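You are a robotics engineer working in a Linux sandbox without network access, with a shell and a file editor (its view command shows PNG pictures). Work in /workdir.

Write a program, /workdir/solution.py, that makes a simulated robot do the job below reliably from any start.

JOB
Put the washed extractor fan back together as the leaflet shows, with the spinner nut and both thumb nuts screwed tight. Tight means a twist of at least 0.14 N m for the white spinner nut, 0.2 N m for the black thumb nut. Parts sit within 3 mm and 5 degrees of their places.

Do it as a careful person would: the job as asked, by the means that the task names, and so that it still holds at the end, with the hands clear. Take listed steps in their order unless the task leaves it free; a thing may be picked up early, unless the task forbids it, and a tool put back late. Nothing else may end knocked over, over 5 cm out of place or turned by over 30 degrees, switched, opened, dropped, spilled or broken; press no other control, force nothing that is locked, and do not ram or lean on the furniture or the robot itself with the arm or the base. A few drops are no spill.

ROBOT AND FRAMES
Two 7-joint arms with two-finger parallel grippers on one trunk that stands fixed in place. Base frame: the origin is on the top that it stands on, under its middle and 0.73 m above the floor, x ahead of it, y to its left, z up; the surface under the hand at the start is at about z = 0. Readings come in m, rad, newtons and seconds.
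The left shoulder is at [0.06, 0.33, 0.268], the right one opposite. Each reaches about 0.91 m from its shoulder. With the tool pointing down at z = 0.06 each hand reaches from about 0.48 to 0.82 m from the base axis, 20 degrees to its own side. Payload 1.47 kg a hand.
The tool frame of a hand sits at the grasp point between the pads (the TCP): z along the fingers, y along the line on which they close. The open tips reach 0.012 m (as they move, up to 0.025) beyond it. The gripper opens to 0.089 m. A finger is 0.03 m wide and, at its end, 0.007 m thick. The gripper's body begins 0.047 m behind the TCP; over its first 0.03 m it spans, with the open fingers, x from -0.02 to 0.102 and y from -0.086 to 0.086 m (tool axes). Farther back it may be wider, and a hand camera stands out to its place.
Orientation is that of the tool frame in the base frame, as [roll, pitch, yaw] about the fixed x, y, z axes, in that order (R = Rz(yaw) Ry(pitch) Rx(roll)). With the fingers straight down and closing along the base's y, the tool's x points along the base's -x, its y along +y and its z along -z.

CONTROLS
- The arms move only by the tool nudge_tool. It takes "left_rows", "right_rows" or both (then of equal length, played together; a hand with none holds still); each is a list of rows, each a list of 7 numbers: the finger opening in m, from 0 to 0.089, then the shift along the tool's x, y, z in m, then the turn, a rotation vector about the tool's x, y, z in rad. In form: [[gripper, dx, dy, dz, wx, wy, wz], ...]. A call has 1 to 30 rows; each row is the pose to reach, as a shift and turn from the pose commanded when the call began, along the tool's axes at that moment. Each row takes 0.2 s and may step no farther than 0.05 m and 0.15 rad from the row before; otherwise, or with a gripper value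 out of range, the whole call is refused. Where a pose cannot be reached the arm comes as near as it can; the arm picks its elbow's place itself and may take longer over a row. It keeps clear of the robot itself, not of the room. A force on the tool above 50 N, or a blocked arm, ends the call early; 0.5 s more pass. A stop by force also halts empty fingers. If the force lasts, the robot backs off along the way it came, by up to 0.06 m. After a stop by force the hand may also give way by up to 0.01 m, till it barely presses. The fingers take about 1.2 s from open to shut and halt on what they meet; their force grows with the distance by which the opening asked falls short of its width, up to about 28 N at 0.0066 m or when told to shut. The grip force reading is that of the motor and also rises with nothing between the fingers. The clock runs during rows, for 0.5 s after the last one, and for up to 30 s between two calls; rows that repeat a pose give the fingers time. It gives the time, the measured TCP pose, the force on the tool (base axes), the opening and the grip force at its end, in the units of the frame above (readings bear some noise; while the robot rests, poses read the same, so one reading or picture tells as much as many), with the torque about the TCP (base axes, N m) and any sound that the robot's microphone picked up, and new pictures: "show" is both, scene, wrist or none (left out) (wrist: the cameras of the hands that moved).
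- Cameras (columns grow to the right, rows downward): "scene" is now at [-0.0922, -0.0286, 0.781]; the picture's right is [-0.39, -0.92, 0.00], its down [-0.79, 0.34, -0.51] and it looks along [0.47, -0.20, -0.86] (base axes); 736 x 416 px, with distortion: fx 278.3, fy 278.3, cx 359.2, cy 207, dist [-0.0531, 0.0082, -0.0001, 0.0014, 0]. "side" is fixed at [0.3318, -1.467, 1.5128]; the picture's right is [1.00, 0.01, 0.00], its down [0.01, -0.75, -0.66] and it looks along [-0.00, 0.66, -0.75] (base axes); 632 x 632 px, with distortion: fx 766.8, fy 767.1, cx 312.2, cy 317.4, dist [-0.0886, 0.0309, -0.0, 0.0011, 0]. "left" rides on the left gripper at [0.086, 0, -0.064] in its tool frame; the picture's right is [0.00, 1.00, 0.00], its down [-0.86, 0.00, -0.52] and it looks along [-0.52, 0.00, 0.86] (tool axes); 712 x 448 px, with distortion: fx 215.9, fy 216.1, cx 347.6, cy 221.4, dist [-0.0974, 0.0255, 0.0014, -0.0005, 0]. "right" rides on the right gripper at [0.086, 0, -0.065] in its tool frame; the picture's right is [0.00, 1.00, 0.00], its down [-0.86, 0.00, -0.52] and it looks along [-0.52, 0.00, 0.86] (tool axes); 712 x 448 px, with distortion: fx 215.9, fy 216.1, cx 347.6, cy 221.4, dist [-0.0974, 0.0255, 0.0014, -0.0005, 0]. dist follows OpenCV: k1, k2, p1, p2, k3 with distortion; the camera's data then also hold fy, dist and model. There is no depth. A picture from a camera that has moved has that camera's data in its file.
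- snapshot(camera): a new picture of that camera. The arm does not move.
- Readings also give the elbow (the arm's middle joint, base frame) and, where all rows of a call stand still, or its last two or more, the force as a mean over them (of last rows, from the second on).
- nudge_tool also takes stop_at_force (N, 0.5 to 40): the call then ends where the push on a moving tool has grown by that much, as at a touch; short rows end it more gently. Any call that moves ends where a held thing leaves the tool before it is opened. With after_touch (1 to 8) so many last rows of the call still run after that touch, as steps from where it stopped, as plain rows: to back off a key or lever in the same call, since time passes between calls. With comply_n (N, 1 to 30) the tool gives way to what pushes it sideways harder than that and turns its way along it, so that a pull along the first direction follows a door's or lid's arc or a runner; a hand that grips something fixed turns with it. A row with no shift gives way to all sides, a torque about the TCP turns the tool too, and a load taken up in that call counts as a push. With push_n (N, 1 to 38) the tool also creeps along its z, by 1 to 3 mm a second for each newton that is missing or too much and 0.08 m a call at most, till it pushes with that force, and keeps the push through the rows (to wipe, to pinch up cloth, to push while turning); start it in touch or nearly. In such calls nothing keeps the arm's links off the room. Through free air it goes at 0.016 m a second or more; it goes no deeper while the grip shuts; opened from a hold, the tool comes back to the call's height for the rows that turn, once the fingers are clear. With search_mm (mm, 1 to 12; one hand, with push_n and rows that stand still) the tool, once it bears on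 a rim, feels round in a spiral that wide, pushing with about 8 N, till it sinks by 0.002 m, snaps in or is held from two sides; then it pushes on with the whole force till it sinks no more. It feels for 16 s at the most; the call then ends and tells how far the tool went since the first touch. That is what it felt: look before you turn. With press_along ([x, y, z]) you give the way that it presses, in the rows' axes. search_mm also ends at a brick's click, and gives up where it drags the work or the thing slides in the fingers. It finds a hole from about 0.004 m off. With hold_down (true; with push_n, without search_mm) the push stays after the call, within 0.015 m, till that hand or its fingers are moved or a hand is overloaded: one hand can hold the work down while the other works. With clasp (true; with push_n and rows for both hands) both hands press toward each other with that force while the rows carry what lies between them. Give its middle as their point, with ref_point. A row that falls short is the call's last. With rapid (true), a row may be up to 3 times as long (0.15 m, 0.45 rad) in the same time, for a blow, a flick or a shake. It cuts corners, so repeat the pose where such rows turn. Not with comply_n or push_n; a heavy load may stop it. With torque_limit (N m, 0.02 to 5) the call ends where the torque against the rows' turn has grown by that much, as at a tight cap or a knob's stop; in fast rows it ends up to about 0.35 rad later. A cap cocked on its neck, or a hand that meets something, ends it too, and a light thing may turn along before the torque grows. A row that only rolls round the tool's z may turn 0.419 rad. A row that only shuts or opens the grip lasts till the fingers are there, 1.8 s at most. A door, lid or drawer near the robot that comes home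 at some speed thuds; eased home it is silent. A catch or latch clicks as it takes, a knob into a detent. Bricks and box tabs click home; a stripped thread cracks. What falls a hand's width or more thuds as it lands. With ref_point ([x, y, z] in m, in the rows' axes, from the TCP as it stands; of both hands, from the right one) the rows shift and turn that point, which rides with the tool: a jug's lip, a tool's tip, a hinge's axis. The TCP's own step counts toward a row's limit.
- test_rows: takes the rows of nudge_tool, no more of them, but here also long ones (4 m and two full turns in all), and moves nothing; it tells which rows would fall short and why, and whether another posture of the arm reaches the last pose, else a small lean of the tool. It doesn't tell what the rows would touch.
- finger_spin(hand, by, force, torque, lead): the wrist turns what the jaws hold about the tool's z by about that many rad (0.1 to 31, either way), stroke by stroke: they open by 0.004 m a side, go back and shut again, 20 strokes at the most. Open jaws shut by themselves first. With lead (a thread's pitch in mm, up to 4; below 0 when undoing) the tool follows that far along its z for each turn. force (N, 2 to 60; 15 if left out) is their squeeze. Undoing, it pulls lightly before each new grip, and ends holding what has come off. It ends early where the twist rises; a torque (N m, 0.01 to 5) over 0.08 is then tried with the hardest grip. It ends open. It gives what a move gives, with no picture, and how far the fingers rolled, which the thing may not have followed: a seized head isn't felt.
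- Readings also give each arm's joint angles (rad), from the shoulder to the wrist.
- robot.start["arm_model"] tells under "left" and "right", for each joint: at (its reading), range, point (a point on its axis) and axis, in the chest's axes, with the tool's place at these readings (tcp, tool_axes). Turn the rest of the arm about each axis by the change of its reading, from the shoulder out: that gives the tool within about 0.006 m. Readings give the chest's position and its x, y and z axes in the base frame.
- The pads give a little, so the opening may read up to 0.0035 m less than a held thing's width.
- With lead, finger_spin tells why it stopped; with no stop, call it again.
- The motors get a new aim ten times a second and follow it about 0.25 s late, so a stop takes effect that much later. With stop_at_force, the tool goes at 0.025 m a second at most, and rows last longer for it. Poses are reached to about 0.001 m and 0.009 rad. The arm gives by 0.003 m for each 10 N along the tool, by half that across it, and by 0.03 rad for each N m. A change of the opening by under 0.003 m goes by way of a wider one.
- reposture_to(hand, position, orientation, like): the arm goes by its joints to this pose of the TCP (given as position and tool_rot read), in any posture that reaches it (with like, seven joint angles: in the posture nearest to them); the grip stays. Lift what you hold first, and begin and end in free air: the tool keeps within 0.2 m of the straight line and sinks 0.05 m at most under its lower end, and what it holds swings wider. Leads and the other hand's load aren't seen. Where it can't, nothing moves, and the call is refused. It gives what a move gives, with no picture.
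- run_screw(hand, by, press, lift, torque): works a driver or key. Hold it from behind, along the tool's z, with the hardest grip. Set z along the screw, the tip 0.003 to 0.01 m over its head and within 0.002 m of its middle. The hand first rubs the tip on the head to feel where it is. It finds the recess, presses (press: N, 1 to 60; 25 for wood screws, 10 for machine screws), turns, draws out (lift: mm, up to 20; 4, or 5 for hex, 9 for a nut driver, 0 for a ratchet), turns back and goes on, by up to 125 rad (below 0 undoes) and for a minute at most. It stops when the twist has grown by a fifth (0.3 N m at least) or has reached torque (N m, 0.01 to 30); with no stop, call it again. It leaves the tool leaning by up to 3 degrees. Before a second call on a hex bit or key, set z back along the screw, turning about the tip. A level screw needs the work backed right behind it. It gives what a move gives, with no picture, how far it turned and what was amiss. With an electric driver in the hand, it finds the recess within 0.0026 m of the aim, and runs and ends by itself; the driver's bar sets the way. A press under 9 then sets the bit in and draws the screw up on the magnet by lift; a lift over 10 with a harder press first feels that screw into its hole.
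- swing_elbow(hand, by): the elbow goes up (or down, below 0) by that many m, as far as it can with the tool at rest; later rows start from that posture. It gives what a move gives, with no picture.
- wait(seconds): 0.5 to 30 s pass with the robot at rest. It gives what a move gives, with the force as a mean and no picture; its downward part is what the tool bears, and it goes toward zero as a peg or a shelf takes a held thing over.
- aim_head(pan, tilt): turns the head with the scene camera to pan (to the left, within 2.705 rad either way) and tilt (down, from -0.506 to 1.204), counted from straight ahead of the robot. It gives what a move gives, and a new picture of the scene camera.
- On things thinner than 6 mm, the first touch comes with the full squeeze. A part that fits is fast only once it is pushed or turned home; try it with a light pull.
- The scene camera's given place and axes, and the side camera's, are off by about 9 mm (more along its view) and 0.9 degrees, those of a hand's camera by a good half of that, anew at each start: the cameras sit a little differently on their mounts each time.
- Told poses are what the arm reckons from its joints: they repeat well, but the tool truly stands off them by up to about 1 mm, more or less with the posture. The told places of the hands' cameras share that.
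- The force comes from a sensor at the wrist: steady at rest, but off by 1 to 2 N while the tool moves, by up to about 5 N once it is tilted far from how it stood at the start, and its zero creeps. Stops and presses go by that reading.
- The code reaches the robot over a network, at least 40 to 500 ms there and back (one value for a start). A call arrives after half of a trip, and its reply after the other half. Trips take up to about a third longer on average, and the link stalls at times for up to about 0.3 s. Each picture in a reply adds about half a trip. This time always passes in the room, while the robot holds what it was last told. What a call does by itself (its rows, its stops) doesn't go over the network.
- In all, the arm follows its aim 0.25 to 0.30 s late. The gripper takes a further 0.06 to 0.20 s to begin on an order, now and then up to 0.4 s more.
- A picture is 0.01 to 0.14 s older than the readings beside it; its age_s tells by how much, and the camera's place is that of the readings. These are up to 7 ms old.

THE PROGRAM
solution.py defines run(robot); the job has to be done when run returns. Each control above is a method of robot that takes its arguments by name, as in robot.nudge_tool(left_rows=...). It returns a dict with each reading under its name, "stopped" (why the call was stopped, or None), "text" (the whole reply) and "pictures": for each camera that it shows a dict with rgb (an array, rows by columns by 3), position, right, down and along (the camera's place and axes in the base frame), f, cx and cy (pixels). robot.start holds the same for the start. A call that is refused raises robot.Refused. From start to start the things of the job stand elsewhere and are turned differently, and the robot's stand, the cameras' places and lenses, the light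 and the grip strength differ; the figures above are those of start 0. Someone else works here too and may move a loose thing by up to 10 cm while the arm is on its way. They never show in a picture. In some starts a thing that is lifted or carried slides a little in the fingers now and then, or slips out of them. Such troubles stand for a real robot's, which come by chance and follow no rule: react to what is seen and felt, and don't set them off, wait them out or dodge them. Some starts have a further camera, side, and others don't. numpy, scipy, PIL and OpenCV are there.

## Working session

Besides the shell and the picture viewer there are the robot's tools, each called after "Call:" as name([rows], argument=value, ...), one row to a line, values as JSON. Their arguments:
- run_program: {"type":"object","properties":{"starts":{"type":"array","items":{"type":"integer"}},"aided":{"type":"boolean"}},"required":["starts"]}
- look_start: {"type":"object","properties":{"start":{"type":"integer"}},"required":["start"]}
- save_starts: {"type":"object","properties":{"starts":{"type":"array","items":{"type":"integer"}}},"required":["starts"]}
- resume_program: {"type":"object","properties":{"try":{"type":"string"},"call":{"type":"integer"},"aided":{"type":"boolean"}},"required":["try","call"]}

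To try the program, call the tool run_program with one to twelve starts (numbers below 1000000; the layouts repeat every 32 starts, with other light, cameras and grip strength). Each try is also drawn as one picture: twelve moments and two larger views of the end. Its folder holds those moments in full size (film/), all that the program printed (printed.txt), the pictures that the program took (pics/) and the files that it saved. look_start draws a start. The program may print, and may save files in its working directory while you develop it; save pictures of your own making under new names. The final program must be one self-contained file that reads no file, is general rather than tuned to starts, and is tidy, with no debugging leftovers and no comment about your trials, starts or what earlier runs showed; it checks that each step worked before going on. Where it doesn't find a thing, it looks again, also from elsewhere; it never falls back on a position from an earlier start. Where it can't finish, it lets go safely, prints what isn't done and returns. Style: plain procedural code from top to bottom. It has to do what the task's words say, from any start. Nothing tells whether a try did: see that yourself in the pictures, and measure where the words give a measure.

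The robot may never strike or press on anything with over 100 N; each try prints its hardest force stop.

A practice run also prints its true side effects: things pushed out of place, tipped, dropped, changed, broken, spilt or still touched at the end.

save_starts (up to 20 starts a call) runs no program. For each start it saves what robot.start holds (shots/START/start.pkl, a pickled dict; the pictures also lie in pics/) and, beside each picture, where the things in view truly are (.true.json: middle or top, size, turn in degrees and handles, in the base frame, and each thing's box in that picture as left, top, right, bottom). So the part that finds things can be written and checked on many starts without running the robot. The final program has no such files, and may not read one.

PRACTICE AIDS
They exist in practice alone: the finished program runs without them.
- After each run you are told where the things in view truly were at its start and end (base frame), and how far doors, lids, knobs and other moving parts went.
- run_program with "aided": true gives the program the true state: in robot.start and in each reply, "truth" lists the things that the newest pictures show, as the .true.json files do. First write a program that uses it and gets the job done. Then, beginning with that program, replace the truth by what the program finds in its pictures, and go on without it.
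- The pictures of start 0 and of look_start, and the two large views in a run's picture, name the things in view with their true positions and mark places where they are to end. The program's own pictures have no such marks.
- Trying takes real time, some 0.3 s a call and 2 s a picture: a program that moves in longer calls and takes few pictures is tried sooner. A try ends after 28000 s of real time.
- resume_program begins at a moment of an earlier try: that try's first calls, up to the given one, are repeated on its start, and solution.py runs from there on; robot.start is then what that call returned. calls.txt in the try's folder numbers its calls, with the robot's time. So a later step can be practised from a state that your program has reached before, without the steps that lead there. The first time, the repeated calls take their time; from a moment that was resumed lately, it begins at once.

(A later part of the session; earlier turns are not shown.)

```bash
cd /workdir && cat src/30_motion.py src/40_find.py
```

```text
# -------------------------------------------------------------------- motion

ARM = {hand: {} for hand in HANDS}   # the commanded pose and opening of each hand
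LAST = {}                            # the newest readings
OUT_OF_REACH = "out of reach"


def tool_of(hand):
    pose = shift(*LAST[hand + "_position"])
    pose[:3, :3] = Rotation.from_euler("xyz", LAST[hand + "_tool_rot"]).as_matrix()
    return pose


def gap_of(hand):
    return LAST[hand + "_finger_gap"]


def rows_for(hand, poses, gap):
    back = np.linalg.inv(ARM[hand]["aim"])
    return [[float(gap), *map(float, as_step(back @ pose))] for pose in poses]


def play(robot, hand, poses, gap=None, **options):
    """Takes the tool through closely spaced poses; tells why it stopped, or None."""
    arm = ARM[hand]
    if gap is not None:
        arm["gap"] = float(np.clip(gap, 0, WIDE_OPEN))
    for first in range(0, len(poses), 20):
        part = poses[first:first + 20]
        LAST.update(robot.nudge_tool(**{hand + "_rows": rows_for(hand, part, arm["gap"])}, **options))
        arm["aim"] = part[-1]
        miss = as_step(np.linalg.inv(arm["aim"]) @ tool_of(hand))
        short = np.linalg.norm(miss[:3]) > 0.004 or np.linalg.norm(miss[3:]) > 0.04
        if LAST["stopped"] or "push_n" in options:
            arm["aim"] = tool_of(hand)
            return LAST["stopped"]
        if short:
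            arm["aim"] = tool_of(hand)
            return OUT_OF_REACH
        if not options:
            arm["aim"] = arm["aim"] @ from_step(0.25 * miss)
    return None


def line(start, end, step=0.03, spin=0.12):
    whole = as_step(np.linalg.inv(start) @ end)
    count = int(max(np.linalg.norm(whole[:3]) / step, np.linalg.norm(whole[3:]) / spin)) + 1
    return [start @ from_step(whole * (k + 1) / count) for k in range(count)]


def bearing(hand, place):
    offset = place[:2] - ARM_FOOT[hand]
    return np.arctan2(offset[1], offset[0]), np.linalg.norm(offset)


def twist_of(hand, pose):
    """The heading counted from the arm's own direction; the wrist stops near +-pi."""
    return wrap(yaw_of(pose) - bearing(hand, pose[:3, 3])[0])


def swing(hand, start, end):
    """Poses from start to end that keep off the arm's foot and the wrist's stop."""
    wrist = SIDE[hand] * LAST[hand + "_joint angles"][6]
    twists = [wrist + wrap(twist_of(hand, start) - wrist), twist_of(hand, end)]
    angles, radii = np.array([bearing(hand, pose[:3, 3]) for pose in (start, end)]).T
    leans = np.array([as_step(np.linalg.inv(pointing_down(*pose[:3, 3], yaw_of(pose))) @ pose)
                      for pose in (start, end)])
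    dense = []
    for share in np.linspace(0, 1, 201):
        mix = np.array([1 - share, share])
        chord = mix @ [start[:3, 3], end[:3, 3]]
        radius = max(bearing(hand, chord)[1], min(0.28, mix @ radii))
        place = ARM_FOOT[hand] + radius * direction(mix @ angles)
        dense.append(pointing_down(*place, chord[2], mix @ (angles + twists)) @ from_step(mix @ leans))
    steps = [as_step(np.linalg.inv(a) @ b) for a, b in zip(dense, dense[1:])]
    cost = np.cumsum([0] + [max(np.linalg.norm(s[:3]) / 0.04, np.linalg.norm(s[3:]) / 0.13) for s in steps])
    marks = np.linspace(0, cost[-1], int(cost[-1]) + 2)[1:-1]
    return [dense[np.searchsorted(cost, mark)] for mark in marks] + [end]


def lifted(pose, height):
    return shift(z=max(height - pose[2, 3], 0.0)) @ pose


def route(hand, start, end, height=TRAVEL_HEIGHT):
    """Up to the given height, across, and down again."""
    over_start, over_end = lifted(start, height), lifted(end, height)
    poses = swing(hand, over_start, over_end)
    if start[2, 3] < height - 0.003:
        poses = line(start, over_start) + poses
    if end[2, 3] < height - 0.003:
        poses = poses + line(over_end, end)
    return poses


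def reposture(robot, hand, pose):
    """Brings the arm into its plain posture, with the elbow up: over a pose, or else a little farther out."""
    rise(robot, hand, 0.25)
    sign, angle = -SIDE[hand], bearing(hand, pose[:3, 3])[0]
    for goal in (lifted(pose, 0.25), pointing_down(*(ARM_FOOT[hand] + 0.38 * direction(angle)), 0.28, angle)):
        like = [sign * angle, -0.2, 0.0, 2.2, 0.0, 1.0, -sign * twist_of(hand, goal)]
        try:
            LAST.update(robot.reposture_to(
                hand=hand, position=[float(v) for v in goal[:3, 3]], like=[float(v) for v in like],
                orientation=[float(v) for v in Rotation.from_matrix(goal[:3, :3]).as_euler("xyz")]))
        except robot.Refused:
            continue
        ARM[hand]["aim"] = tool_of(hand)
        dbg("  repostured", LAST[hand + "_joint angles"])
        return


def go(robot, hand, pose, gap=None, height=TRAVEL_HEIGHT):
    stop = play(robot, hand, route(hand, ARM[hand]["aim"], pose, height), gap)
    if stop == OUT_OF_REACH:
        dbg("  go: out of reach", status(hand), LAST[hand + "_joint angles"], went()[:200])
        reposture(robot, hand, pose)
        stop = play(robot, hand, route(hand, ARM[hand]["aim"], pose, height), gap)
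    if stop:
        raise Trouble(f"the {hand} hand was stopped on its way ({stop})")


def within_reach(robot, hand, pose):
    """Whether the hand can go to a pose by its usual route."""
    poses = route(hand, ARM[hand]["aim"], pose)
    poses = poses[::-1][::len(poses) // 25 + 1][::-1]
    try:
        reply = robot.test_rows(**{hand + "_rows": rows_for(hand, poses, ARM[hand]["gap"])})
    except robot.Refused:
        return False
    return f"{hand} hand would fall short" not in reply


def grip(robot, hand, gap):
    play(robot, hand, [ARM[hand]["aim"]], gap)


def feel_to(robot, hand, pose, force=4.0):
    """Moves straight and slowly; tells whether a touch stopped the hand."""
    return play(robot, hand, line(ARM[hand]["aim"], pose, 0.005), stop_at_force=force) is not None


def rise(robot, hand, height=TRAVEL_HEIGHT):
    return play(robot, hand, line(ARM[hand]["aim"], lifted(ARM[hand]["aim"], height), 0.02))


def look(robot, hand):
    picture = robot.snapshot(camera=hand)["pictures"][hand]
    return make_view(picture, hand, tool_of(hand), gap_of(hand))


def camera_over(place, height, heading):
    """The tool pose, at that height, that has the camera straight above a place."""
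    return pointing_down(*(place[:2] - 0.086 * direction(heading)), height, heading)


def park(robot, hand):
    angle = 1.35 * SIDE[hand]
    rest = pointing_down(*(ARM_FOOT[hand] + 0.36 * direction(angle)), 0.28, angle)
    if apart(ARM[hand]["aim"], rest) > 0.02:
        go(robot, hand, rest, height=0.2)


# ------------------------------------------------------------ finding things

FAN = SimpleNamespace(pose=None, outline=RIM, top=RIM_TOP)   # the frame with what is mounted on it
TRAY = SimpleNamespace(pose=shift(x=9.0))                    # the tray with the rack of slats, far off till it is seen
SURVEYS = {}                             # the newest round of views of each hand
TAKEN = []                               # places from which a part was taken since then
HINTS = {name: [] for name in PARTS}     # places where a part was last seen, but did not get from there to its seat


def survey(robot, hand, radius=0.33, offset=0.0):
    """Takes a round of pictures of the table."""
    SURVEYS[hand] = []
    TAKEN.clear()
    for angle in np.arange(-2.0, 1.6, 0.5) if hand == "right" else np.arange(1.0, -1.3, -0.55):
        place = ARM_FOOT[hand] + radius * direction(angle + offset)
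        go(robot, hand, pointing_down(*place, 0.27, angle + offset + SIDE[hand] * np.pi / 2), WIDE_OPEN)
        SURVEYS[hand].append(look(robot, hand))


def spot_frame(views, known):
    """The frame's pose, turned as it is known to be or with its pocket where the pictures show it."""
    _, pose, views = search(views, RIM[::3], (0.35, 0.0), (0.25, 0.5), 0.0, np.arange(-0.8, 0.8, 0.06), 0.004)[0]
    pose, _ = refine(views[:1], RIM, pose, RAISED, (8, 5, 3, 1.5))
    quarters = [pose @ turn(z=k * np.pi / 2) for k in range(4)]
    if known is None:
        pose = max(quarters, key=lambda one: max(refine([view], POCKET, one, FLAT, (4, 2))[1] for view in views))
    else:
        pose = max(quarters, key=lambda one: one[:2, 0] @ known[:2, 0])
    return upright(*pose[:2, 3], 0, yaw_of(pose))


def track_tray(views):
    """Finds the tray in the views: where it was, or anywhere on the right side of the table."""
    pose, share = refine(views[:1], TRAY_RIM, TRAY.pose, FLAT, (6, 3, 2, 1.5))
    if share < 0.6:
        _, pose, views = search(views, TRAY_RIM[::2], (0.3, -0.35), (0.2, 0.35), 0.0, np.arange(-0.6, 0.6, 0.05), 0.005)[0]
        pose, share = refine(views[:1], TRAY_RIM, pose, FLAT, (6, 3, 2, 1.5))
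    dbg("  tray", mm(pose), round(share, 2))
    if share >= 0.6:
        TRAY.pose = pose


def floor_under(place):
    return TRAY_FLOOR * (abs(apply(np.linalg.inv(TRAY.pose), [*place[:2], 0])[:2]) < TRAY_HALF).all()


def calibrate(robot, hand):
    """Looks over the table, finds the frame and, by it, the true place of the hand's camera."""
    for radius, offset in ((0.33, 0.0), (0.30, -0.2), (0.36, -0.1)):
        survey(robot, hand, radius, offset)
        rim = spot_frame(SURVEYS[hand], FAN.pose)
        views = []
        for x, y, height, heading in ((0, -0.07, 0.19, -1.57), (0.06, -0.05, 0.15, -0.3), (0.08, 0, 0.22, 0),
                                      (0.06, 0.05, 0.15, 0.3), (0, 0.07, 0.19, 1.57)):
            go(robot, hand, camera_over(rim[:2, 3] + [x, y], height, heading), WIDE_OPEN, 0.15)
            views.append(look(robot, hand))
        rim = solve_mount(views, rim)
        if rim is not None:
            FAN.pose = rim
            dbg("frame", hand, mm(rim), mm6(MOUNT[hand]))
            return
    raise Stuck(f"the {hand} hand's camera does not find the frame")


def lies_loose(pose):
    """Whether a place is clear of the frame and of the arms' feet."""
    on_frame = abs(apply(np.linalg.inv(FAN.pose), pose[:3, 3])[:2]).max() < RIM_OUTER + 0.005
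    return not on_frame and min(bearing(hand, pose[:3, 3])[1] for hand in HANDS) > 0.075


def likely_places(part):
    """Where the survey shows something like the part, best first."""
    middle = (0.28, 0.36 * SIDE[part.hand])
    finds = []
    for score, pose, views in search(SURVEYS[part.hand], part.rough, middle, (0.38, 0.5), part.floor,
                                     part.yaws, 0.003, 12):
        gone = [(abs((np.linalg.inv(pose) @ place)[:2, 3]) < np.maximum(part.size[:2], 0.012)).all() for place in TAKEN]
        if lies_loose(pose) and not any(gone):
            pose, share = refine(views, part.outline, pose, RAISED, (3, 1.5, 1.5))
            finds.append((score + 0.5 * share, pose))
    finds.sort(key=lambda find: -find[0])
    dbg("likely", part.name, [(round(s, 2), mm(p)[:2].tolist()) for s, p in finds[:4]])
    return [pose for merit, pose in finds[:4] if merit > 0.6]


def overlook(robot, hand, place):
    """A view of a place and its surroundings from above."""
    angle, radius = bearing(hand, place)
    heading = angle + SIDE[hand] * np.pi / 2
    camera = ARM_FOOT[hand] + max(radius, 0.24) * direction(angle) + 0.045 * direction(heading)
    pose = camera_over(camera, TRAVEL_HEIGHT, heading)
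    if abs(LAST[hand + "_joint angles"][2]) > 0.9:
        reposture(robot, hand, pose)
    go(robot, hand, pose, WIDE_OPEN)
    view = look(robot, hand)
    if hand == "right":
        track_tray([view])
    return view


def shows_bright(view, pose):
    """Whether the top of a standing slat is clearly brighter than the picture as a whole, as a tray's rim is not."""
    top = project(view, apply(pose, grid(np.linspace(-0.06, 0.06, 13), [0], [SLAT_TOP])))
    return np.median(sample(view["image"], top[None])[..., 1]) > 1.2 * np.median(view["image"][..., 1])


def spot(view, part, hint):
    """The pose of such a part near the hint, or None."""
    finds = []
    for score, pose, _ in search([view], part.rough, hint[:2, 3], 0.12, part.floor, part.yaws, count=8):
        if score < 0.3 or not lies_loose(pose):
            continue
        black = part.name in ("collar", "thumb nut")
        pose, share = refine([view], part.outline, pose, FLAT if black else RAISED)
        least = 0.55
        if black:
            least = max(least, refine([view], THUMB_NUT if part.name == "collar" else COLLAR, pose)[1])
        elif part.name == "slat":
            least = 0.62 if part is FALLEN_SLAT or shows_bright(view, pose) else 1.0
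            score -= 0.4 * any(abs((np.linalg.inv(place) @ pose)[1, 3]) < 0.008 for place in HINTS["slat"])
        dbg("  spot", part.name, round(score, 2), mm(pose), round(share, 2), round(least, 2), "fallen" * (part is FALLEN_SLAT))
        if share > least and abs(pose[2, 3] - part.floor) < (0.012 if part.name == "slat" else 0.025):
            finds.append((score + share - apart(pose, hint), pose))
    return max(finds, key=lambda find: find[0])[1] if finds else None


def look_over(robot, part, places):
    """Looks at places till one shows such a part; gives the part, its pose and the view, or None."""
    for place in places:
        view = overlook(robot, part.hand, place[:3, 3])
        pose = spot(view, part, place)
        if pose is not None:
            return part, pose, view
    return None


def locate(robot, part):
    """Finds a loose part: where it was last seen, where the survey showed it, or by a new survey."""
    for fresh in (None, (0.30, -0.25), (0.38, -0.1)):
        if fresh:
            survey(robot, part.hand, *fresh)
        for kind in [part, FALLEN_SLAT] if part.name == "slat" else [part]:
            find = look_over(robot, kind, HINTS[part.name][:-3:-1])
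            if not find and (fresh or kind is part):
                find = look_over(robot, kind, likely_places(kind))
            if find:
                return find
    raise Stuck(f"the {part.name} is not to be found")
```

```bash
cd /workdir && cat src/50_grasp.py
```

```text
# ------------------------------------------------------------------ grasping

BUMPS = []        # places where a finger came down on something


def finger_points(gap):
    reach = gap / 2 + np.array([0.0, 0.004, 0.008])
    return grid(np.linspace(-0.015, 0.015, 7), np.r_[reach, -reach], TIP - np.array([0.0, 0.005, 0.010, 0.015]))


def body_points(gap):
    """Points on the hand's hull behind the finger tips."""
    return np.vstack([
        grid([-0.015, 0.015], [gap / 2 + extra, -gap / 2 - extra], [z])
        for extra, z in ((0.013, 0.017), (0.013, -0.008), (0.03, -0.02), (0.045, -0.04), (0.045, -0.06))]
        + [grid([-0.022, 0.022], np.linspace(-0.05, 0.05, 5), [-0.047, -0.075]), grid([-0.04, 0.04], [-0.03, 0, 0.03], [-0.08])])


CAMERA_POINTS = grid([0.07, 0.085, 0.102], np.linspace(-0.045, 0.045, 5), [-0.054])


def clearance(points):
    """How far points stay from the fan, the tray's rim and rack, and the foot of the head's pole."""
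    boxes = [(FAN.pose, (0, 0), (RIM_OUTER, RIM_OUTER), RIM_TOP), (FAN.pose, (POCKET_X, 0), (0.018, 0.045), 0.075),
             (np.eye(4), (-0.02, 0), (0.097, 0.027), 0.105), (np.eye(4), (-0.03, 0), (0.055, 0.025), 0.5)]
    if FAN.top > RIM_TOP:
        boxes.append((FAN.pose, (0, 0), (0.114, 0.116), FAN.top))
    for side in (1, -1):
        boxes += [(FAN.pose, (0, side * STUD_Y), (0.012, 0.012), STUD_TOP),
                  (TRAY.pose, (side * (TRAY_HALF[0] - 0.003), 0), (0.003, TRAY_HALF[1]), TRAY_TOP),
                  (TRAY.pose, (0, side * (TRAY_HALF[1] - 0.003)), (TRAY_HALF[0], 0.003), TRAY_TOP),
                  (TRAY.pose, (-0.040, -0.079 + side * 0.081), (0.082, 0.005), 0.012)]
    room = np.inf
    for pose, middle, half, top in boxes:
        local = (points - pose[:3, 3]) @ pose[:3, :3]
        outside = np.maximum(np.c_[abs(local[:, :2] - middle) - half, local[:, 2] - top], 0)
        room = min(room, np.linalg.norm(outside, axis=1).min())
    return room


def clutter_map(view, middle, z, own=0.0):
    """A function that tells how busy the picture is at given places; bare table or tray gives zero."""
    step, half = 0.002, 0.2
    colours, seen, places = plan_view(view, middle, half, z, step)
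    shades = cv2.GaussianBlur(np.log(np.maximum(colours, 0) + 25), (0, 0), 0.7)
    busy = np.clip((np.hypot(*np.gradient(shades, axis=(0, 1))).max(2) - 0.035) / 0.1, 0, 1)
    busy[~seen] = 0.3
    busy[np.linalg.norm(places[..., :2] - middle, axis=2) < own] = 0
    busy = cv2.GaussianBlur(cv2.dilate(busy, np.ones((3, 3))), (0, 0), 1.0)

    def at(points):
        cells = np.clip(np.round((points[:, :2] - middle + half) / step).astype(int), 0, len(busy) - 1)
        return busy[cells[:, 0], cells[:, 1]]
    return at


def hold_of(part, slide=0.0, lean=0.0):
    """The tool's pose in the part's axes; leaning, the fingers grip with their lower corner."""
    x, y, z = part.tips
    corner = 0.015 * np.sin(lean)
    tips = shift(x + slide - corner, y, max(z, min(z, 0.002) + abs(corner)))
    return tips @ turn(y=lean) @ DOWN @ shift(z=-TIP)


def hand_cost(hand, tool, gap, clutter):
    """How cramped a tool pose is; infinite where the hand or the arm has no room."""
    wrist_radius = bearing(hand, apply(tool, [0, 0, -0.186]))[1]
    if abs(twist_of(hand, tool)) > 2.8 or wrist_radius < 0.19:
        return np.inf
    fingers, camera = apply(tool, finger_points(gap)), apply(tool, CAMERA_POINTS)
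    room = min(clearance(fingers), clearance(np.vstack([apply(tool, body_points(gap)), camera])) - 0.001)
    if room < 0.0005 or camera[:, 2].min() < 0.018:
        return np.inf
    bumped = sum(np.linalg.norm(fingers[:, :2] - place, axis=1).min() < 0.004 for place in BUMPS)
    return (clutter(fingers).mean() + 0.3 * clutter(fingers).max() + clutter(camera[camera[:, 2] < 0.042]).sum() / 15
            + 0.3 * bumped + 0.0015 / min(room, 0.02) + 10 * max(0.205 - wrist_radius, 0)
            + 0.02 * abs(twist_of(hand, tool) - SIDE[hand]))


def first_in_reach(robot, hand, options):
    """Of (cost, pose, hold) options, the cheapest that the arm reaches."""
    options = sorted((option for option in options if option[0] < np.inf), key=lambda option: option[0])
    for cost, pose, hold in options[:60]:
        if within_reach(robot, hand, pose @ hold):
            dbg("  choice", round(cost, 2), mm(pose), mm6(np.linalg.inv(DOWN) @ hold), [o[0] for o in options].index(cost), "of", len(options))
            return pose, hold
    raise Trouble("no hold is within reach")


def plan_grasp(robot, part, pose, view):
    """The part's pose, turned to suit the hand, and the hold on it."""
    own = part.width / 2 + 0.005 if part.turns > 2 else 0.0 if part is FALLEN_SLAT else 0.1
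    clutter = clutter_map(view, pose[:2, 3], pose[2, 3] + 0.008, own)
    options = []
    for k in range(part.turns):
        spin = turn(z=2 * np.pi * k / part.turns)
        for slide, lean in part.holds:
            hold = hold_of(part, slide, lean)
            cost = hand_cost(part.hand, pose @ spin @ hold, part.opening, clutter)
            cost += 8 * abs(slide) + 0.2 * (lean != 0) + 0.3 * abs(lean) + 0.1 * (lean > 0)
            options.append((cost, pose, spin @ hold) if part is FALLEN_SLAT else (cost, pose @ spin, hold))
    return first_in_reach(robot, part.hand, options)


def holding(hand):
    return ARM[hand]["gap"] == 0 and gap_of(hand) > 0.0012 and LAST[hand + "_grip_force"] > 8


def held_part():
    return next((ARM[hand]["part"] for hand in HANDS if holding(hand)), None)


def expect_held(part):
    if not holding(part.hand):
        raise Trouble(f"the {part.name} slipped out of the fingers")


def close_on(robot, part, pose, hold):
    """Shuts the fingers on a part and notes how it lies in them; tells whether they have it."""
    hand = part.hand
    grip(robot, hand, 0.0)
    dbg("  shut", status(hand))
    slip = as_step(np.linalg.inv(tool_of(hand)) @ pose @ hold)
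    ARM[hand].update(part=part, held=from_step(slip * [1, 0, 1, 0, 1, 0]) @ np.linalg.inv(hold))
    return holding(hand) and -min(0.005, 0.6 * part.width) < gap_of(hand) - part.width < 0.003


def take(robot, part, pose, hold):
    """Comes down on a part from just above, grips it and lifts it."""
    hand, tool = part.hand, pose @ hold
    play(robot, hand, line(ARM[hand]["aim"], shift(z=0.032) @ tool), part.opening)
    unloaded = LAST[hand + "_ft_force"][2]
    if part.release < part.opening:   # narrow the fingers once they are astride, to pass the neighbours
        feel_to(robot, hand, shift(z=0.011) @ tool)
        grip(robot, hand, part.release)
    feel_to(robot, hand, tool)
    if tool_of(hand)[2, 3] - tool[2, 3] > part.slack:
        BUMPS.extend(apply(tool, [[0, side * (part.opening / 2 + 0.004), TIP] for side in (1, -1)])[:, :2])
        raise Trouble(f"a finger came down on something beside the {part.name}")
    low = ARM[hand]["aim"]
    if close_on(robot, part, pose, hold):
        rise(robot, hand, low[2, 3] + 0.010)
        dbg("  load", round(unloaded - LAST[hand + "_ft_force"][2], 1))
        if unloaded - LAST[hand + "_ft_force"][2] < part.weight + 2.0:
            rise(robot, hand)
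            return expect_held(part)
        feel_to(robot, hand, low, 8.0)
    grip(robot, hand, part.release)
    BUMPS.extend(apply(tool, [[0, side * (part.width / 2 + 0.004), TIP] for side in (1, -1)])[:, :2])
    raise Trouble(f"the fingers did not close on the {part.name} alone")


def pick(robot, part, pose, view):
    """Has a close look at a part that was seen in a view, and takes it."""
    pose, hold = plan_grasp(robot, part, pose, view)
    go(robot, part.hand, shift(z=0.038) @ pose @ hold, part.opening)
    views = [view, look(robot, part.hand)]
    pose, share = refine(views, part.outline, pose, part.leeway, (8, 5, 3, 1.5, 1.5))
    dbg("  hover", mm(pose), round(share, 2), "truth", tr(part.name, pose))
    if share < 0.4 or not -0.004 < pose[2, 3] < 0.04:
        raise Trouble(f"the {part.name} is no longer where it was")
    floor = floor_under(pose[:2, 3]) if part.hand == "right" else part.floor
    doubt = 0.003 if part.leeway == FREE or part is FALLEN_SLAT else 0.006
    if abs(floor - pose[2, 3]) < doubt and pose[2, 2] > np.cos(0.025):
        pose = refine(views, part.outline, upright(*pose[:2, 3], floor, yaw_of(pose)),
                      np.multiply(part.leeway, (1, 1, 0, 0, 0, 1)), (2, 1.5))[0]
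    ARM[part.hand]["source"] = pose
    take(robot, part, pose, hold)
    TAKEN.append(pose)


def leaning(hand):
    return ARM[hand]["held"][2, 2] > -0.998


def bare_spot(robot, part):
    """A pose for a held round part on a bare spot where the hand has room."""
    hand, hold = part.hand, np.linalg.inv(ARM[part.hand]["held"])
    angle, _ = bearing(hand, tool_of(hand)[:3, 3])
    span = np.linspace(-1, 1, 9) * max(0.036, abs(part.rough[:, :2]).max())
    options = []
    for view in SURVEYS[hand]:
        middle = camera_of(view)[:2, 3]
        clutter = clutter_map(view, middle, 0.004)
        for place in middle + grid(np.arange(-0.14, 0.15, 0.02), np.arange(-0.14, 0.15, 0.02), [0])[:, :2]:
            azimuth, radius = bearing(hand, place)
            pose = upright(*place, floor_under(place), azimuth)
            around = apply(pose, grid(span, span, [0.0]))
            if not 0.21 < radius < 0.4 or place[0] < 0.05 or clearance(around) < 0.005:
                continue
            for turned in (pose, pose @ turn(z=1.2), pose @ turn(z=-1.2)):
                options.append((3 * clutter(around).mean() + 0.05 * abs(azimuth - angle)
                                + hand_cost(hand, turned @ hold, part.opening, clutter), turned, hold))
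    return first_in_reach(robot, hand, options)[0]


def set_down(robot, hand):
    """Puts a held part back; a round one that needed a leaning hold goes to where it does not."""
    part = ARM[hand]["part"]
    pose = bare_spot(robot, part) if part.turns > 2 and leaning(hand) else ARM[hand]["source"]
    tool = pose @ np.linalg.inv(ARM[hand]["held"])
    go(robot, hand, shift(z=0.03) @ tool)
    feel_to(robot, hand, shift(z=-0.004) @ tool, 3.0)
    dbg("  set down", mm(tool_of(hand) @ ARM[hand]["held"]), status(hand))
    grip(robot, hand, part.release)
    rise(robot, hand)
    HINTS[part.name].append(pose)


def pass_to_left(robot):
    """Hands a slat that the right hand holds by its edges to the left one, which takes it by its faces."""
    held, hold = ARM["right"]["held"], hold_of(PASSED_SLAT)
    beside_fan = FAN.pose[1, 3] - np.copysign(0.21, FAN.pose[1, 3])
    go(robot, "right", shift(0.33, beside_fan, 0.18) @ turn(x=np.pi / 4) @ np.linalg.inv(held))
    expect_held(FALLEN_SLAT)
    pose = tool_of("right") @ held @ turn(x=-np.pi / 2) @ shift(0, -0.002, -SLAT_TOP / 2)
    go(robot, "left", pose @ hold @ shift(z=-0.06), 0.028)
    dbg("  passing", status("left"), status("right"), look(robot, "left") and "", tr("slat", pose), mm(pose))
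    passed = not feel_to(robot, "left", pose @ hold) and close_on(robot, PASSED_SLAT, pose, hold)
    ARM["left"]["source"] = upright(0.33, beside_fan, TRAY_FLOOR)
    leaving = "right" if passed else "left"
    grip(robot, leaving, 0.028)
    play(robot, leaving, line(ARM[leaving]["aim"], ARM[leaving]["aim"] @ shift(z=-0.08)))
    dbg("  passed", passed, status("left"), status("right"))
    park(robot, leaving)
    if not passed:
        raise Trouble("the left hand did not get hold of the slat")


def fetch(robot, part):
    """Finds a loose part and picks it up, with the other hand out of the way."""
    park(robot, "left" if part.hand == "right" else "right")
    kind, pose, view = locate(robot, part)
    HINTS[part.name].append(pose)
    pick(robot, kind, pose, view)
```

```bash
cd /workdir && cat src/60_fit.py src/main_full.py src/debug.py
```

```text
# ------------------------------------------------------------------- fitting

def track(view, part=None, pose=None):
    """Fits the fan, as far as a part does not hide it, to a view; tells whether it is where it was."""
    outline = FAN.outline
    if part:
        outline = outline[~hidden_by(part, pose, camera_of(view)[:3, 3], apply(FAN.pose, outline[:, :3]))]
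    seen, share = refine([view], outline, FAN.pose)
    dbg("  track", mm(seen), round(share, 2), len(outline), "truth", tr("frame"))
    if share > 0.4:
        FAN.pose = seen
    return share > 0.4


def seek_fan(robot, part, held, seat):
    """Looks for the fan from high up, where it has been moved."""
    hand = part.hand
    for x, y in ((0.0, -0.12), (-0.05, 0.0), (0.05, -0.2)):
        go(robot, hand, upright(*FAN.pose[:2, 3] + [x, y], 0.24, yaw_of(seat)) @ np.linalg.inv(held))
        view = look(robot, hand)
        yaws = yaw_of(FAN.pose) + np.arange(-0.6, 0.6, 0.03)
        old, FAN.pose = FAN.pose, search([view], FAN.outline[::2], FAN.pose[:2, 3], 0.13, 0.0, yaws)[0][1]
        if track(view, part, view["tool"] @ held):
            return
        FAN.pose = old
    raise Trouble("the fan is not to be found")


def slat_in_hand(view, held):
    """How a slat lies in the fingers, by its sides and by where its cream colour ends."""
    view = {**view, "gap": 0.012}   # its far part shows between the fingers
    pose, share = refine([view], SLAT_SIDES, view["tool"] @ held, (0, 0.003, 0, 0, 0, 0.003), (6, 3, 2))
    xs = np.arange(0.068, 0.108, 0.00025)
    colours = sample(view["image"], project(view, apply(pose, grid(xs, [-0.001, 0, 0.001], [TAB_TOP])))[None])
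    colours = colours.reshape(3, -1, 3).mean(0)
    steps = np.convolve(colours @ CREAM / (colours.mean(1) + 60), np.repeat([-1, 1], 14), "valid") / 14
    pose = pose @ shift(xs[steps.argmax() + 14] - 0.088)
    dbg("  in hand", mm6(np.linalg.inv(view["tool"] @ held) @ pose), round(share, 2), "step", round(steps.max(), 3), "nominal", mm(view["tool"] @ held), "truth", tr("slat", pose))
    return np.linalg.inv(view["tool"]) @ pose if steps.max() > 0.05 else held


def in_hand(view, part, held):
    """How the part really lies in the fingers."""
    if part.name == "slat":
        return slat_in_hand(view, held)
    pivot = np.linalg.inv(held) @ shift(z=TIP - 0.005)
    least = find_edges(view, part.outline, view["tool"] @ held, 2)["seen"]
    swings = [(0, 0)]
    if part.play[4]:
        swings += [(roll, pitch) for roll in {0, 4 * part.play[3]} for pitch in np.arange(-0.15, 0.16, 0.05)]
    fits = []
    for roll, pitch in swings:
        for x in np.arange(-0.012, 0.0121, 0.003):
            start = view["tool"] @ held @ pivot @ shift(x) @ turn(roll, pitch) @ np.linalg.inv(pivot)
            pose, share = refine([view], part.outline, start, part.play, (6, 3, 1.5, 1.5), pivot, least)
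            slid = as_step(np.linalg.inv(view["tool"] @ held @ pivot) @ pose @ pivot)
            fits.append((share - 6 * np.linalg.norm(slid[:3]) - 0.8 * abs(slid[4]), share, slid))
        merit, share, slid = max(fits, key=lambda fit: fit[0])
        if merit > 0.7 and np.linalg.norm(slid[:3]) < 0.003 and abs(slid[4]) < 0.03:
            break
    dbg("  in hand", mm6(from_step(slid)), round(share, 2), "nominal", mm(view["tool"] @ held), "truth", tr(part.name, view["tool"] @ held), "gap", gap_of(part.hand))
    if part.turns > 2 and abs(slid[0]) < 0.004:   # the fingers hide so much of a round part that a small slide is unsure
        slid[0] *= 0.3
    return held @ pivot @ from_step(slid) @ np.linalg.inv(pivot) if share > 0.45 else held


def bring_over(robot, part, seat):
    """Carries a part to above its seat and has a look at both; wide parts are held aside for that."""
    arm = ARM[part.hand]
    aside = shift(y=-np.copysign(part.aside, seat[1, 3]), z=part.entry + 0.018 + part.aside / 3)
    for _ in range(3):
        go(robot, part.hand, FAN.pose @ aside @ seat @ np.linalg.inv(arm["held"]))
        expect_held(part)
        view = look(robot, part.hand)
        arm["held"] = in_hand(view, part, arm["held"])
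        if track(view, part, view["tool"] @ arm["held"]):
            return
        seek_fan(robot, part, arm["held"], seat)
    raise Trouble("the fan does not stay put")


def settle(robot, hand, tool, points):
    """Works the tool to a pose as closely as the joints allow, judged at the given points of it."""
    play(robot, hand, line(ARM[hand]["aim"], tool, 0.015))
    for _ in range(2):
        if np.linalg.norm((apply(tool, points) - apply(tool_of(hand), points))[:, :2], axis=1).max() < 0.0008:
            break
        play(robot, hand, [ARM[hand]["aim"] @ from_step(0.6 * as_step(np.linalg.inv(tool_of(hand)) @ tool))])


def lower_into(robot, part, seat):
    """Lowers a part, feeling for the way where it catches; tells whether it came near enough to its seat."""
    hand, held = part.hand, ARM[part.hand]["held"]
    home = part.thread + 0.002

    def above():
        return (tool_of(hand) @ held)[2, 3] - seat[2, 3]

    def descend(force):
        feel_to(robot, hand, shift(z=-above() - 0.002) @ ARM[hand]["aim"], force)
        dbg("  lowered", round(above() * 1000, 1), status(hand))
        expect_held(part)

    def press(rows, **options):
        down = [float(v) for v in -ARM[hand]["aim"][2, :3]]
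        play(robot, hand, [ARM[hand]["aim"]] * rows, press_along=down, **options)
        dbg("  searched" if "search_mm" in options else "  pushed", round(above() * 1000, 1), status(hand))
        expect_held(part)

    settle(robot, hand, shift(z=part.entry + 0.008) @ seat @ np.linalg.inv(held),
           apply(held, np.outer([1, -1], part.end)))
    descend(3.0)
    for spiral in (2.0, 3.5, None):
        before = np.inf
        while home < above() < before - 0.0015:
            before = above()
            press(6, push_n=4)
            if home + 0.006 < above() < before - 0.0015:
                descend(5.0)
        if above() <= max(home, 0.004):
            return True
        if spiral:
            press(3, push_n=6, search_mm=spiral)
    return False


def start_thread(robot, part, seat):
    """Gives a nut its first turn and tries it with a light pull; gives the place of its axis."""
    hand, held = part.hand, ARM[part.hand]["held"]
    axis = shift(*(seat[:2, 3] + (tool_of(hand) @ held)[:2, 3]) / 2)
    play(robot, hand, [axis @ turn(z=-0.125 * k) @ np.linalg.inv(axis) @ ARM[hand]["aim"] for k in range(1, 17)],
         push_n=3)
    dbg("  turned", mm(tool_of(hand) @ held), status(hand))
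    caught = feel_to(robot, hand, shift(z=0.004) @ ARM[hand]["aim"], 2.5)
    dbg("  pulled", mm(tool_of(hand) @ held), status(hand))
    if not caught:
        raise Trouble(f"the {part.name} has not caught its thread")
    return axis[:2, 3]


def screw_down(robot, part, axis, seat):
    """Spins a started nut down till the twist has twice risen to the torque; tells how far it was turned."""
    hand = part.hand
    grip(robot, hand, part.width + 0.010)
    settle(robot, hand, pointing_down(*axis, seat[2, 3] + part.spin_at + TIP, yaw_of(tool_of(hand))), np.zeros((1, 3)))
    tight, turned = 0, 0.0
    if NOSPIN and part.name == "thumb nut": return 99
    for _ in range(8):
        LAST.update(robot.finger_spin(hand=hand, by=31, force=15, torque=part.torque, lead=0.01))
        ARM[hand].update(aim=tool_of(hand), gap=gap_of(hand))
        dbg("  spun", status(hand), went(), repr(LAST.get("fingers rolled")))
        turned += abs(LAST["fingers rolled"])
        tight = tight + 1 if "rose to the torque" in str(LAST["stopped"]) else 0
        if tight == 2:
            return turned
    raise Stuck(f"the {part.name} does not come tight")


def height_over_seat(view, part, place):
    """How high over its seat a view shows a part."""
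    leeway = (0, 0, 0.01, 0, 0, 0) if part.turns > 2 else (0.0005, 0.0003, 0.01, 0.03 * (part.name != "slat"), 0.03, 0.003)
    least = find_edges(view, part.outline, place, 2)["seen"]
    fits = [refine([view], part.outline, shift(z=z) @ place, leeway, least=least) for z in (0.0, 0.007, 0.014)]
    pose, share = max(fits, key=lambda fit: fit[1] - 20 * abs(fit[0][2, 3] - place[2, 3]))
    dbg("  check", [(round((p[2, 3] - place[2, 3]) * 1000, 1), round(s, 2)) for p, s in fits], "truth", tr(part.name, pose))
    return pose[2, 3] - place[2, 3] if share > 0.4 else 0.0


def check_seat(robot, part, seat):
    """Draws the hand back from a part that it has let go, and tells how high over its seat that lies."""
    hand = part.hand
    over = lifted(ARM[hand]["aim"], max(tool_of(hand)[2, 3] + 0.04, 0.13))
    go(robot, hand, shift(x=0.06 * (part.name == "slat")) @ over, height=over[2, 3])
    view = look(robot, hand)
    if part.name != "panel":
        track(view, part, FAN.pose @ seat)
    return height_over_seat(view, part, FAN.pose @ seat)


def note_fitted(part, seat):
    """Adds a part on top of the frame to the outline by which the fan is tracked."""
    if seat[2, 3] >= RIM_TOP:
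        covered = hidden_by(part, seat, apply(seat, [0, 0, 9.0]), FAN.outline[:, :3] * [1, 1, 0])
        added = placed(part.outline[::2 if part.name == "slat" else 1], *seat[:3, 3], yaw_of(seat))
        FAN.outline, FAN.top = np.vstack([FAN.outline[~covered], added]), 0.118


def gauge_slat(robot, hand):
    """Rests the held slat on the panel's margin to feel how far it has slid out of the fingers."""
    held = ARM[hand]["held"]
    margin = FAN.pose @ upright(0.1, 0, RIM_TOP + PLATE_TOP, -np.pi / 2)
    go(robot, hand, shift(z=0.025) @ margin @ np.linalg.inv(held))
    feel_to(robot, hand, shift(z=-0.008) @ margin @ np.linalg.inv(held), 3.0)
    pose = tool_of(hand) @ held
    ARM[hand]["held"] = np.linalg.inv(tool_of(hand)) @ shift(z=margin[2, 3] - pose[2, 3]) @ pose
    dbg("  gauged", round((margin[2, 3] - pose[2, 3]) * 1000, 1), status(hand))


def fit(robot, part, seat, may_retake):
    """Fits the held part and lets go; one that then shows too high is taken again. Tells whether it is in place."""
    bring_over(robot, part, seat)
    place = FAN.pose @ seat
    lowered = lower_into(robot, part, place)
    if part.thread:
        turned = screw_down(robot, part, start_thread(robot, part, place), place)
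        if check_seat(robot, part, seat) > 0.003 and turned < 20:
            raise Stuck(f"the {part.name} has jammed above its seat")
        return True
    if not lowered:
        raise Trouble(f"the {part.name} does not go into its place")
    grip(robot, part.hand, part.release)
    height = check_seat(robot, part, seat)
    if FORCE and FORCE[0] == "retake " + part.name: height = 0.0041; FORCE.pop(0)
    if height < 0.004 or not may_retake:
        return True
    place = shift(z=height) @ FAN.pose @ seat
    go(robot, part.hand, shift(z=0.038) @ place @ hold_of(part), part.opening)
    take(robot, part, place, hold_of(part))
    return False


def install(robot, name, seat):
    """Fetches a part and fits it at a seat that is given in the frame's axes."""
    _tag[0] = name
    failures = retakes = 0
    for _ in range(20):
        part = held_part()
        try:
            dbg("INSTALL", name, _, part and part.hand)
            if part is None:
                failures = 0
                fetch(robot, PARTS[name])
                if FORCE and FORCE[0][0] == "drop" and FORCE[0][1] == name: force_drop(robot, *FORCE.pop(0)[2:])
            elif failures > 1 and (part is FALLEN_SLAT or name != "slat") or part.turns > 2 and leaning(part.hand):
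                set_down(robot, part.hand)
            elif part is FALLEN_SLAT:
                pass_to_left(robot)
            elif failures and name == "slat":
                failures = 0
                gauge_slat(robot, part.hand)
            elif fit(robot, part, seat, retakes < 2):
                HINTS[name].pop()
                return note_fitted(part, seat)
            else:
                retakes += 1
        except Trouble as trouble:
            print(f"{trouble}; trying again")
            dbg("TROUBLE", trouble, status(PARTS[name].hand))
            if "slipped" in str(trouble): dbg("  then", look(robot, PARTS[name].hand) and "", tr(name))
            failures += 1
    raise Stuck(f"the {name} is not in place")


# ------------------------------------------------------------------- the job

def assemble(robot, first=0):
    def step(k):
        if k >= first: checkpoint(str(k))
        return first <= k <= UNTIL
    def put(*a):
        try:
            install(robot, *a)
        except Stuck as stuck:
            if not DEV_SKIP or a[0] == "panel" or held_part(): raise
            print("SKIPPED", stuck); dbg("SKIPPED", stuck)
    if step(0):
        for hand in HANDS:
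            park(robot, hand)
        calibrate(robot, "right")
        track_tray(SURVEYS["right"])
    if step(1): put("collar", upright(0, 0, MOTOR_TOP))
    if step(2): put("propeller", upright(0, 0, 0.040))
    if step(3): put("spinner nut", upright(0, 0, 0.066, 0.8))
    if step(4): put("oil trap", upright(POCKET_X, 0, POCKET_FLOOR, np.pi / 2))
    if step(5):
        park(robot, "right")
        calibrate(robot, "left")
    if step(6): put("panel", upright(0, 0, RIM_TOP))
    for k in range(7):
        if step(7 + k): put("slat", upright((3 - k) * SLOT_PITCH, 0, RIM_TOP + PLATE_TOP, -np.pi / 2))
    for k, side in enumerate(HANDS):
        if step(15 + k): put("clamp bar", upright(0, SIDE[side] * STUD_Y, RIM_TOP + RAIL_TOP))
    for k, side in enumerate(HANDS):
        if step(18 + k): put("thumb nut", upright(0, SIDE[side] * STUD_Y, RIM_TOP + RAIL_TOP + BAR_TOP, 0.8))
    step(20)
    park(robot, "right")


RESUME = None
UNTIL = 99
NOSPIN = True
FORCE = []
DEV_SKIP = True


def run(robot):
    robot = _Proxy(robot)
    LAST.update(robot.start)
    for hand in HANDS:
        ARM[hand].update(aim=tool_of(hand), gap=WIDE_OPEN)
    if RESUME: restore(robot, f'{RESUME[0]}/ck_{RESUME[1]}')
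    try:
        assemble(robot, RESUME[1] if RESUME else 0)
    except (Trouble, Stuck) as trouble:
        print("Not done:", trouble)


import pickle as _pk, time as _tm, copy as _cp
np.set_printoptions(suppress=True, linewidth=200)
_views = []
_look = look
def look(robot, hand):
    v = _look(robot, hand)
    _views.append({**{k: x for k, x in v.items() if k != 'image'}, 'mount': MOUNT[hand].copy(), 't': LAST['time_s'], 'tag': _tag[0], 'call': _count[0]})
    _pk.dump(_views, open('views.pkl', 'wb'))
    return v
_tag = ['']
_count = [0]
_truth = {}
_log = open('log.txt', 'w')
def dbg(*a):
    print(f"[{LAST.get('time_s', 0):.0f} c{_count[0]} v{len(_views) - 1}]", *a, file=_log, flush=True)
def mm(T):
    return np.round(np.r_[T[:3, 3] * 1000, np.degrees(yaw_of(T))], 1)
def mm6(T):
    s = as_step(T)
    return np.round(np.r_[s[:3] * 1000, np.degrees(s[3:])], 1)
def truth(name):
    return [t for t in _truth.get('now', []) if name in t['name']]
def status(hand):
    return (f"{mm(tool_of(hand))} F{np.round(LAST[hand + '_ft_force'], 1)} M{np.round(LAST[hand + '_moment'], 2)} "
            f"gap {gap_of(hand) * 1000:.1f} grip {LAST[hand + '_grip_force']} stop {str(LAST.get('stopped'))[:60]}")
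class _Proxy:
    def __init__(self, robot):
        self._r = robot; self.start = robot.start; self.Refused = robot.Refused
        self._calls = open('calls_full.txt', 'w')
        _truth['now'] = robot.start.get('truth', [])
    def __getattr__(self, name):
        def call(**kw):
            try:
                out = getattr(self._r, name)(**kw)
            except self.Refused as e:
                print(_count[0], name, 'REFUSED', e, kw, file=self._calls, flush=True); raise
            _count[0] += 1
            if out.get('truth'): _truth['now'] = out['truth']
            short = {k: (f'{len(v)} rows, last {np.round(v[-1], 4)}' if k.endswith('_rows') else v) for k, v in kw.items()}
            print('##', _count[0], name, short, '\n', out.get('text', '') if name != 'snapshot' else '', file=self._calls, flush=True)
            return out
        return call
def checkpoint(name, **more):
    _pk.dump({'MOUNT': MOUNT, 'ARM': ARM, 'JOB': globals().get('JOB', {}), 'FAN': vars(FAN), 'TAKEN': TAKEN, 'TRAY': TRAY.pose, 'HINTS': HINTS, 'SURVEYS': {h: [{**v, 'image': v['image'].astype(np.float16)} for v in vs] for h, vs in SURVEYS.items()}, 'count': _count[0], 'LAST': {k: v for k, v in LAST.items() if k != 'pictures'}, **more}, open(f'ck_{name}.pkl', 'wb'))
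    dbg('checkpoint', name)
def restore(robot, path):
    import glob
    s = _pk.load(open(glob.glob('/workdir/runs/' + path + '.pkl')[0], 'rb'))
    MOUNT.update(s['MOUNT']); ARM.update(s['ARM']); globals().setdefault('JOB', {}).update(s['JOB']); _count[0] = s['count']
    vars(FAN).update(s['FAN']); TAKEN.extend(s['TAKEN']); SURVEYS.update({h: [{**v, 'image': v['image'].astype(np.float32)} for v in vs] for h, vs in s['SURVEYS'].items()})
    LAST.update(s['LAST']); LAST.update(robot.start); HINTS.update(s.get('HINTS', {}))
    if 'TRAY' in s: TRAY.pose = s['TRAY']
    elif 'right' in SURVEYS: track_tray(SURVEYS['right'])
    return s
def tr(name, pose=None):
    key = {'spinner nut': 'spinner', 'clamp bar': 'bar', 'thumb nut': 'thumb', 'oil trap': 'oil'}.get(name, name)
    T = truth(key)
    if pose is not None and T: T = [min(T, key=lambda t: np.linalg.norm(np.array(t['centre']) - pose[:3, 3]))]
    return [([round(c * 1000) for c in t['centre'][:2]], [round(c * 1000) for c in t['foot_top_z']], t['yaw'] + 90, t['tilt']) for t in T]
def went():
    skip = ('time_s', 'left_', 'right_', 'chest', 'head pan', 'right joints', 'left joints')
    return ' | '.join(l for l in LAST['text'].split('\n') if not l.startswith(skip))
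def force_drop(robot, offset, height, push, yaw=0.0):
    hand = held_part().hand
    pose = shift(*offset, height) @ ARM[hand]['source'] @ turn(z=yaw)
    go(robot, hand, pose @ np.linalg.inv(ARM[hand]['held']))
    grip(robot, hand, 0.05); play(robot, hand, [shift(z=0.006) @ ARM[hand]['aim']])
    play(robot, hand, line(ARM[hand]['aim'], ARM[hand]['aim'] @ shift(y=push), 0.04)); rise(robot, hand)
    dbg('FORCED DROP', look(robot, hand) and '', tr(ARM[hand]['part'].name, pose))
```

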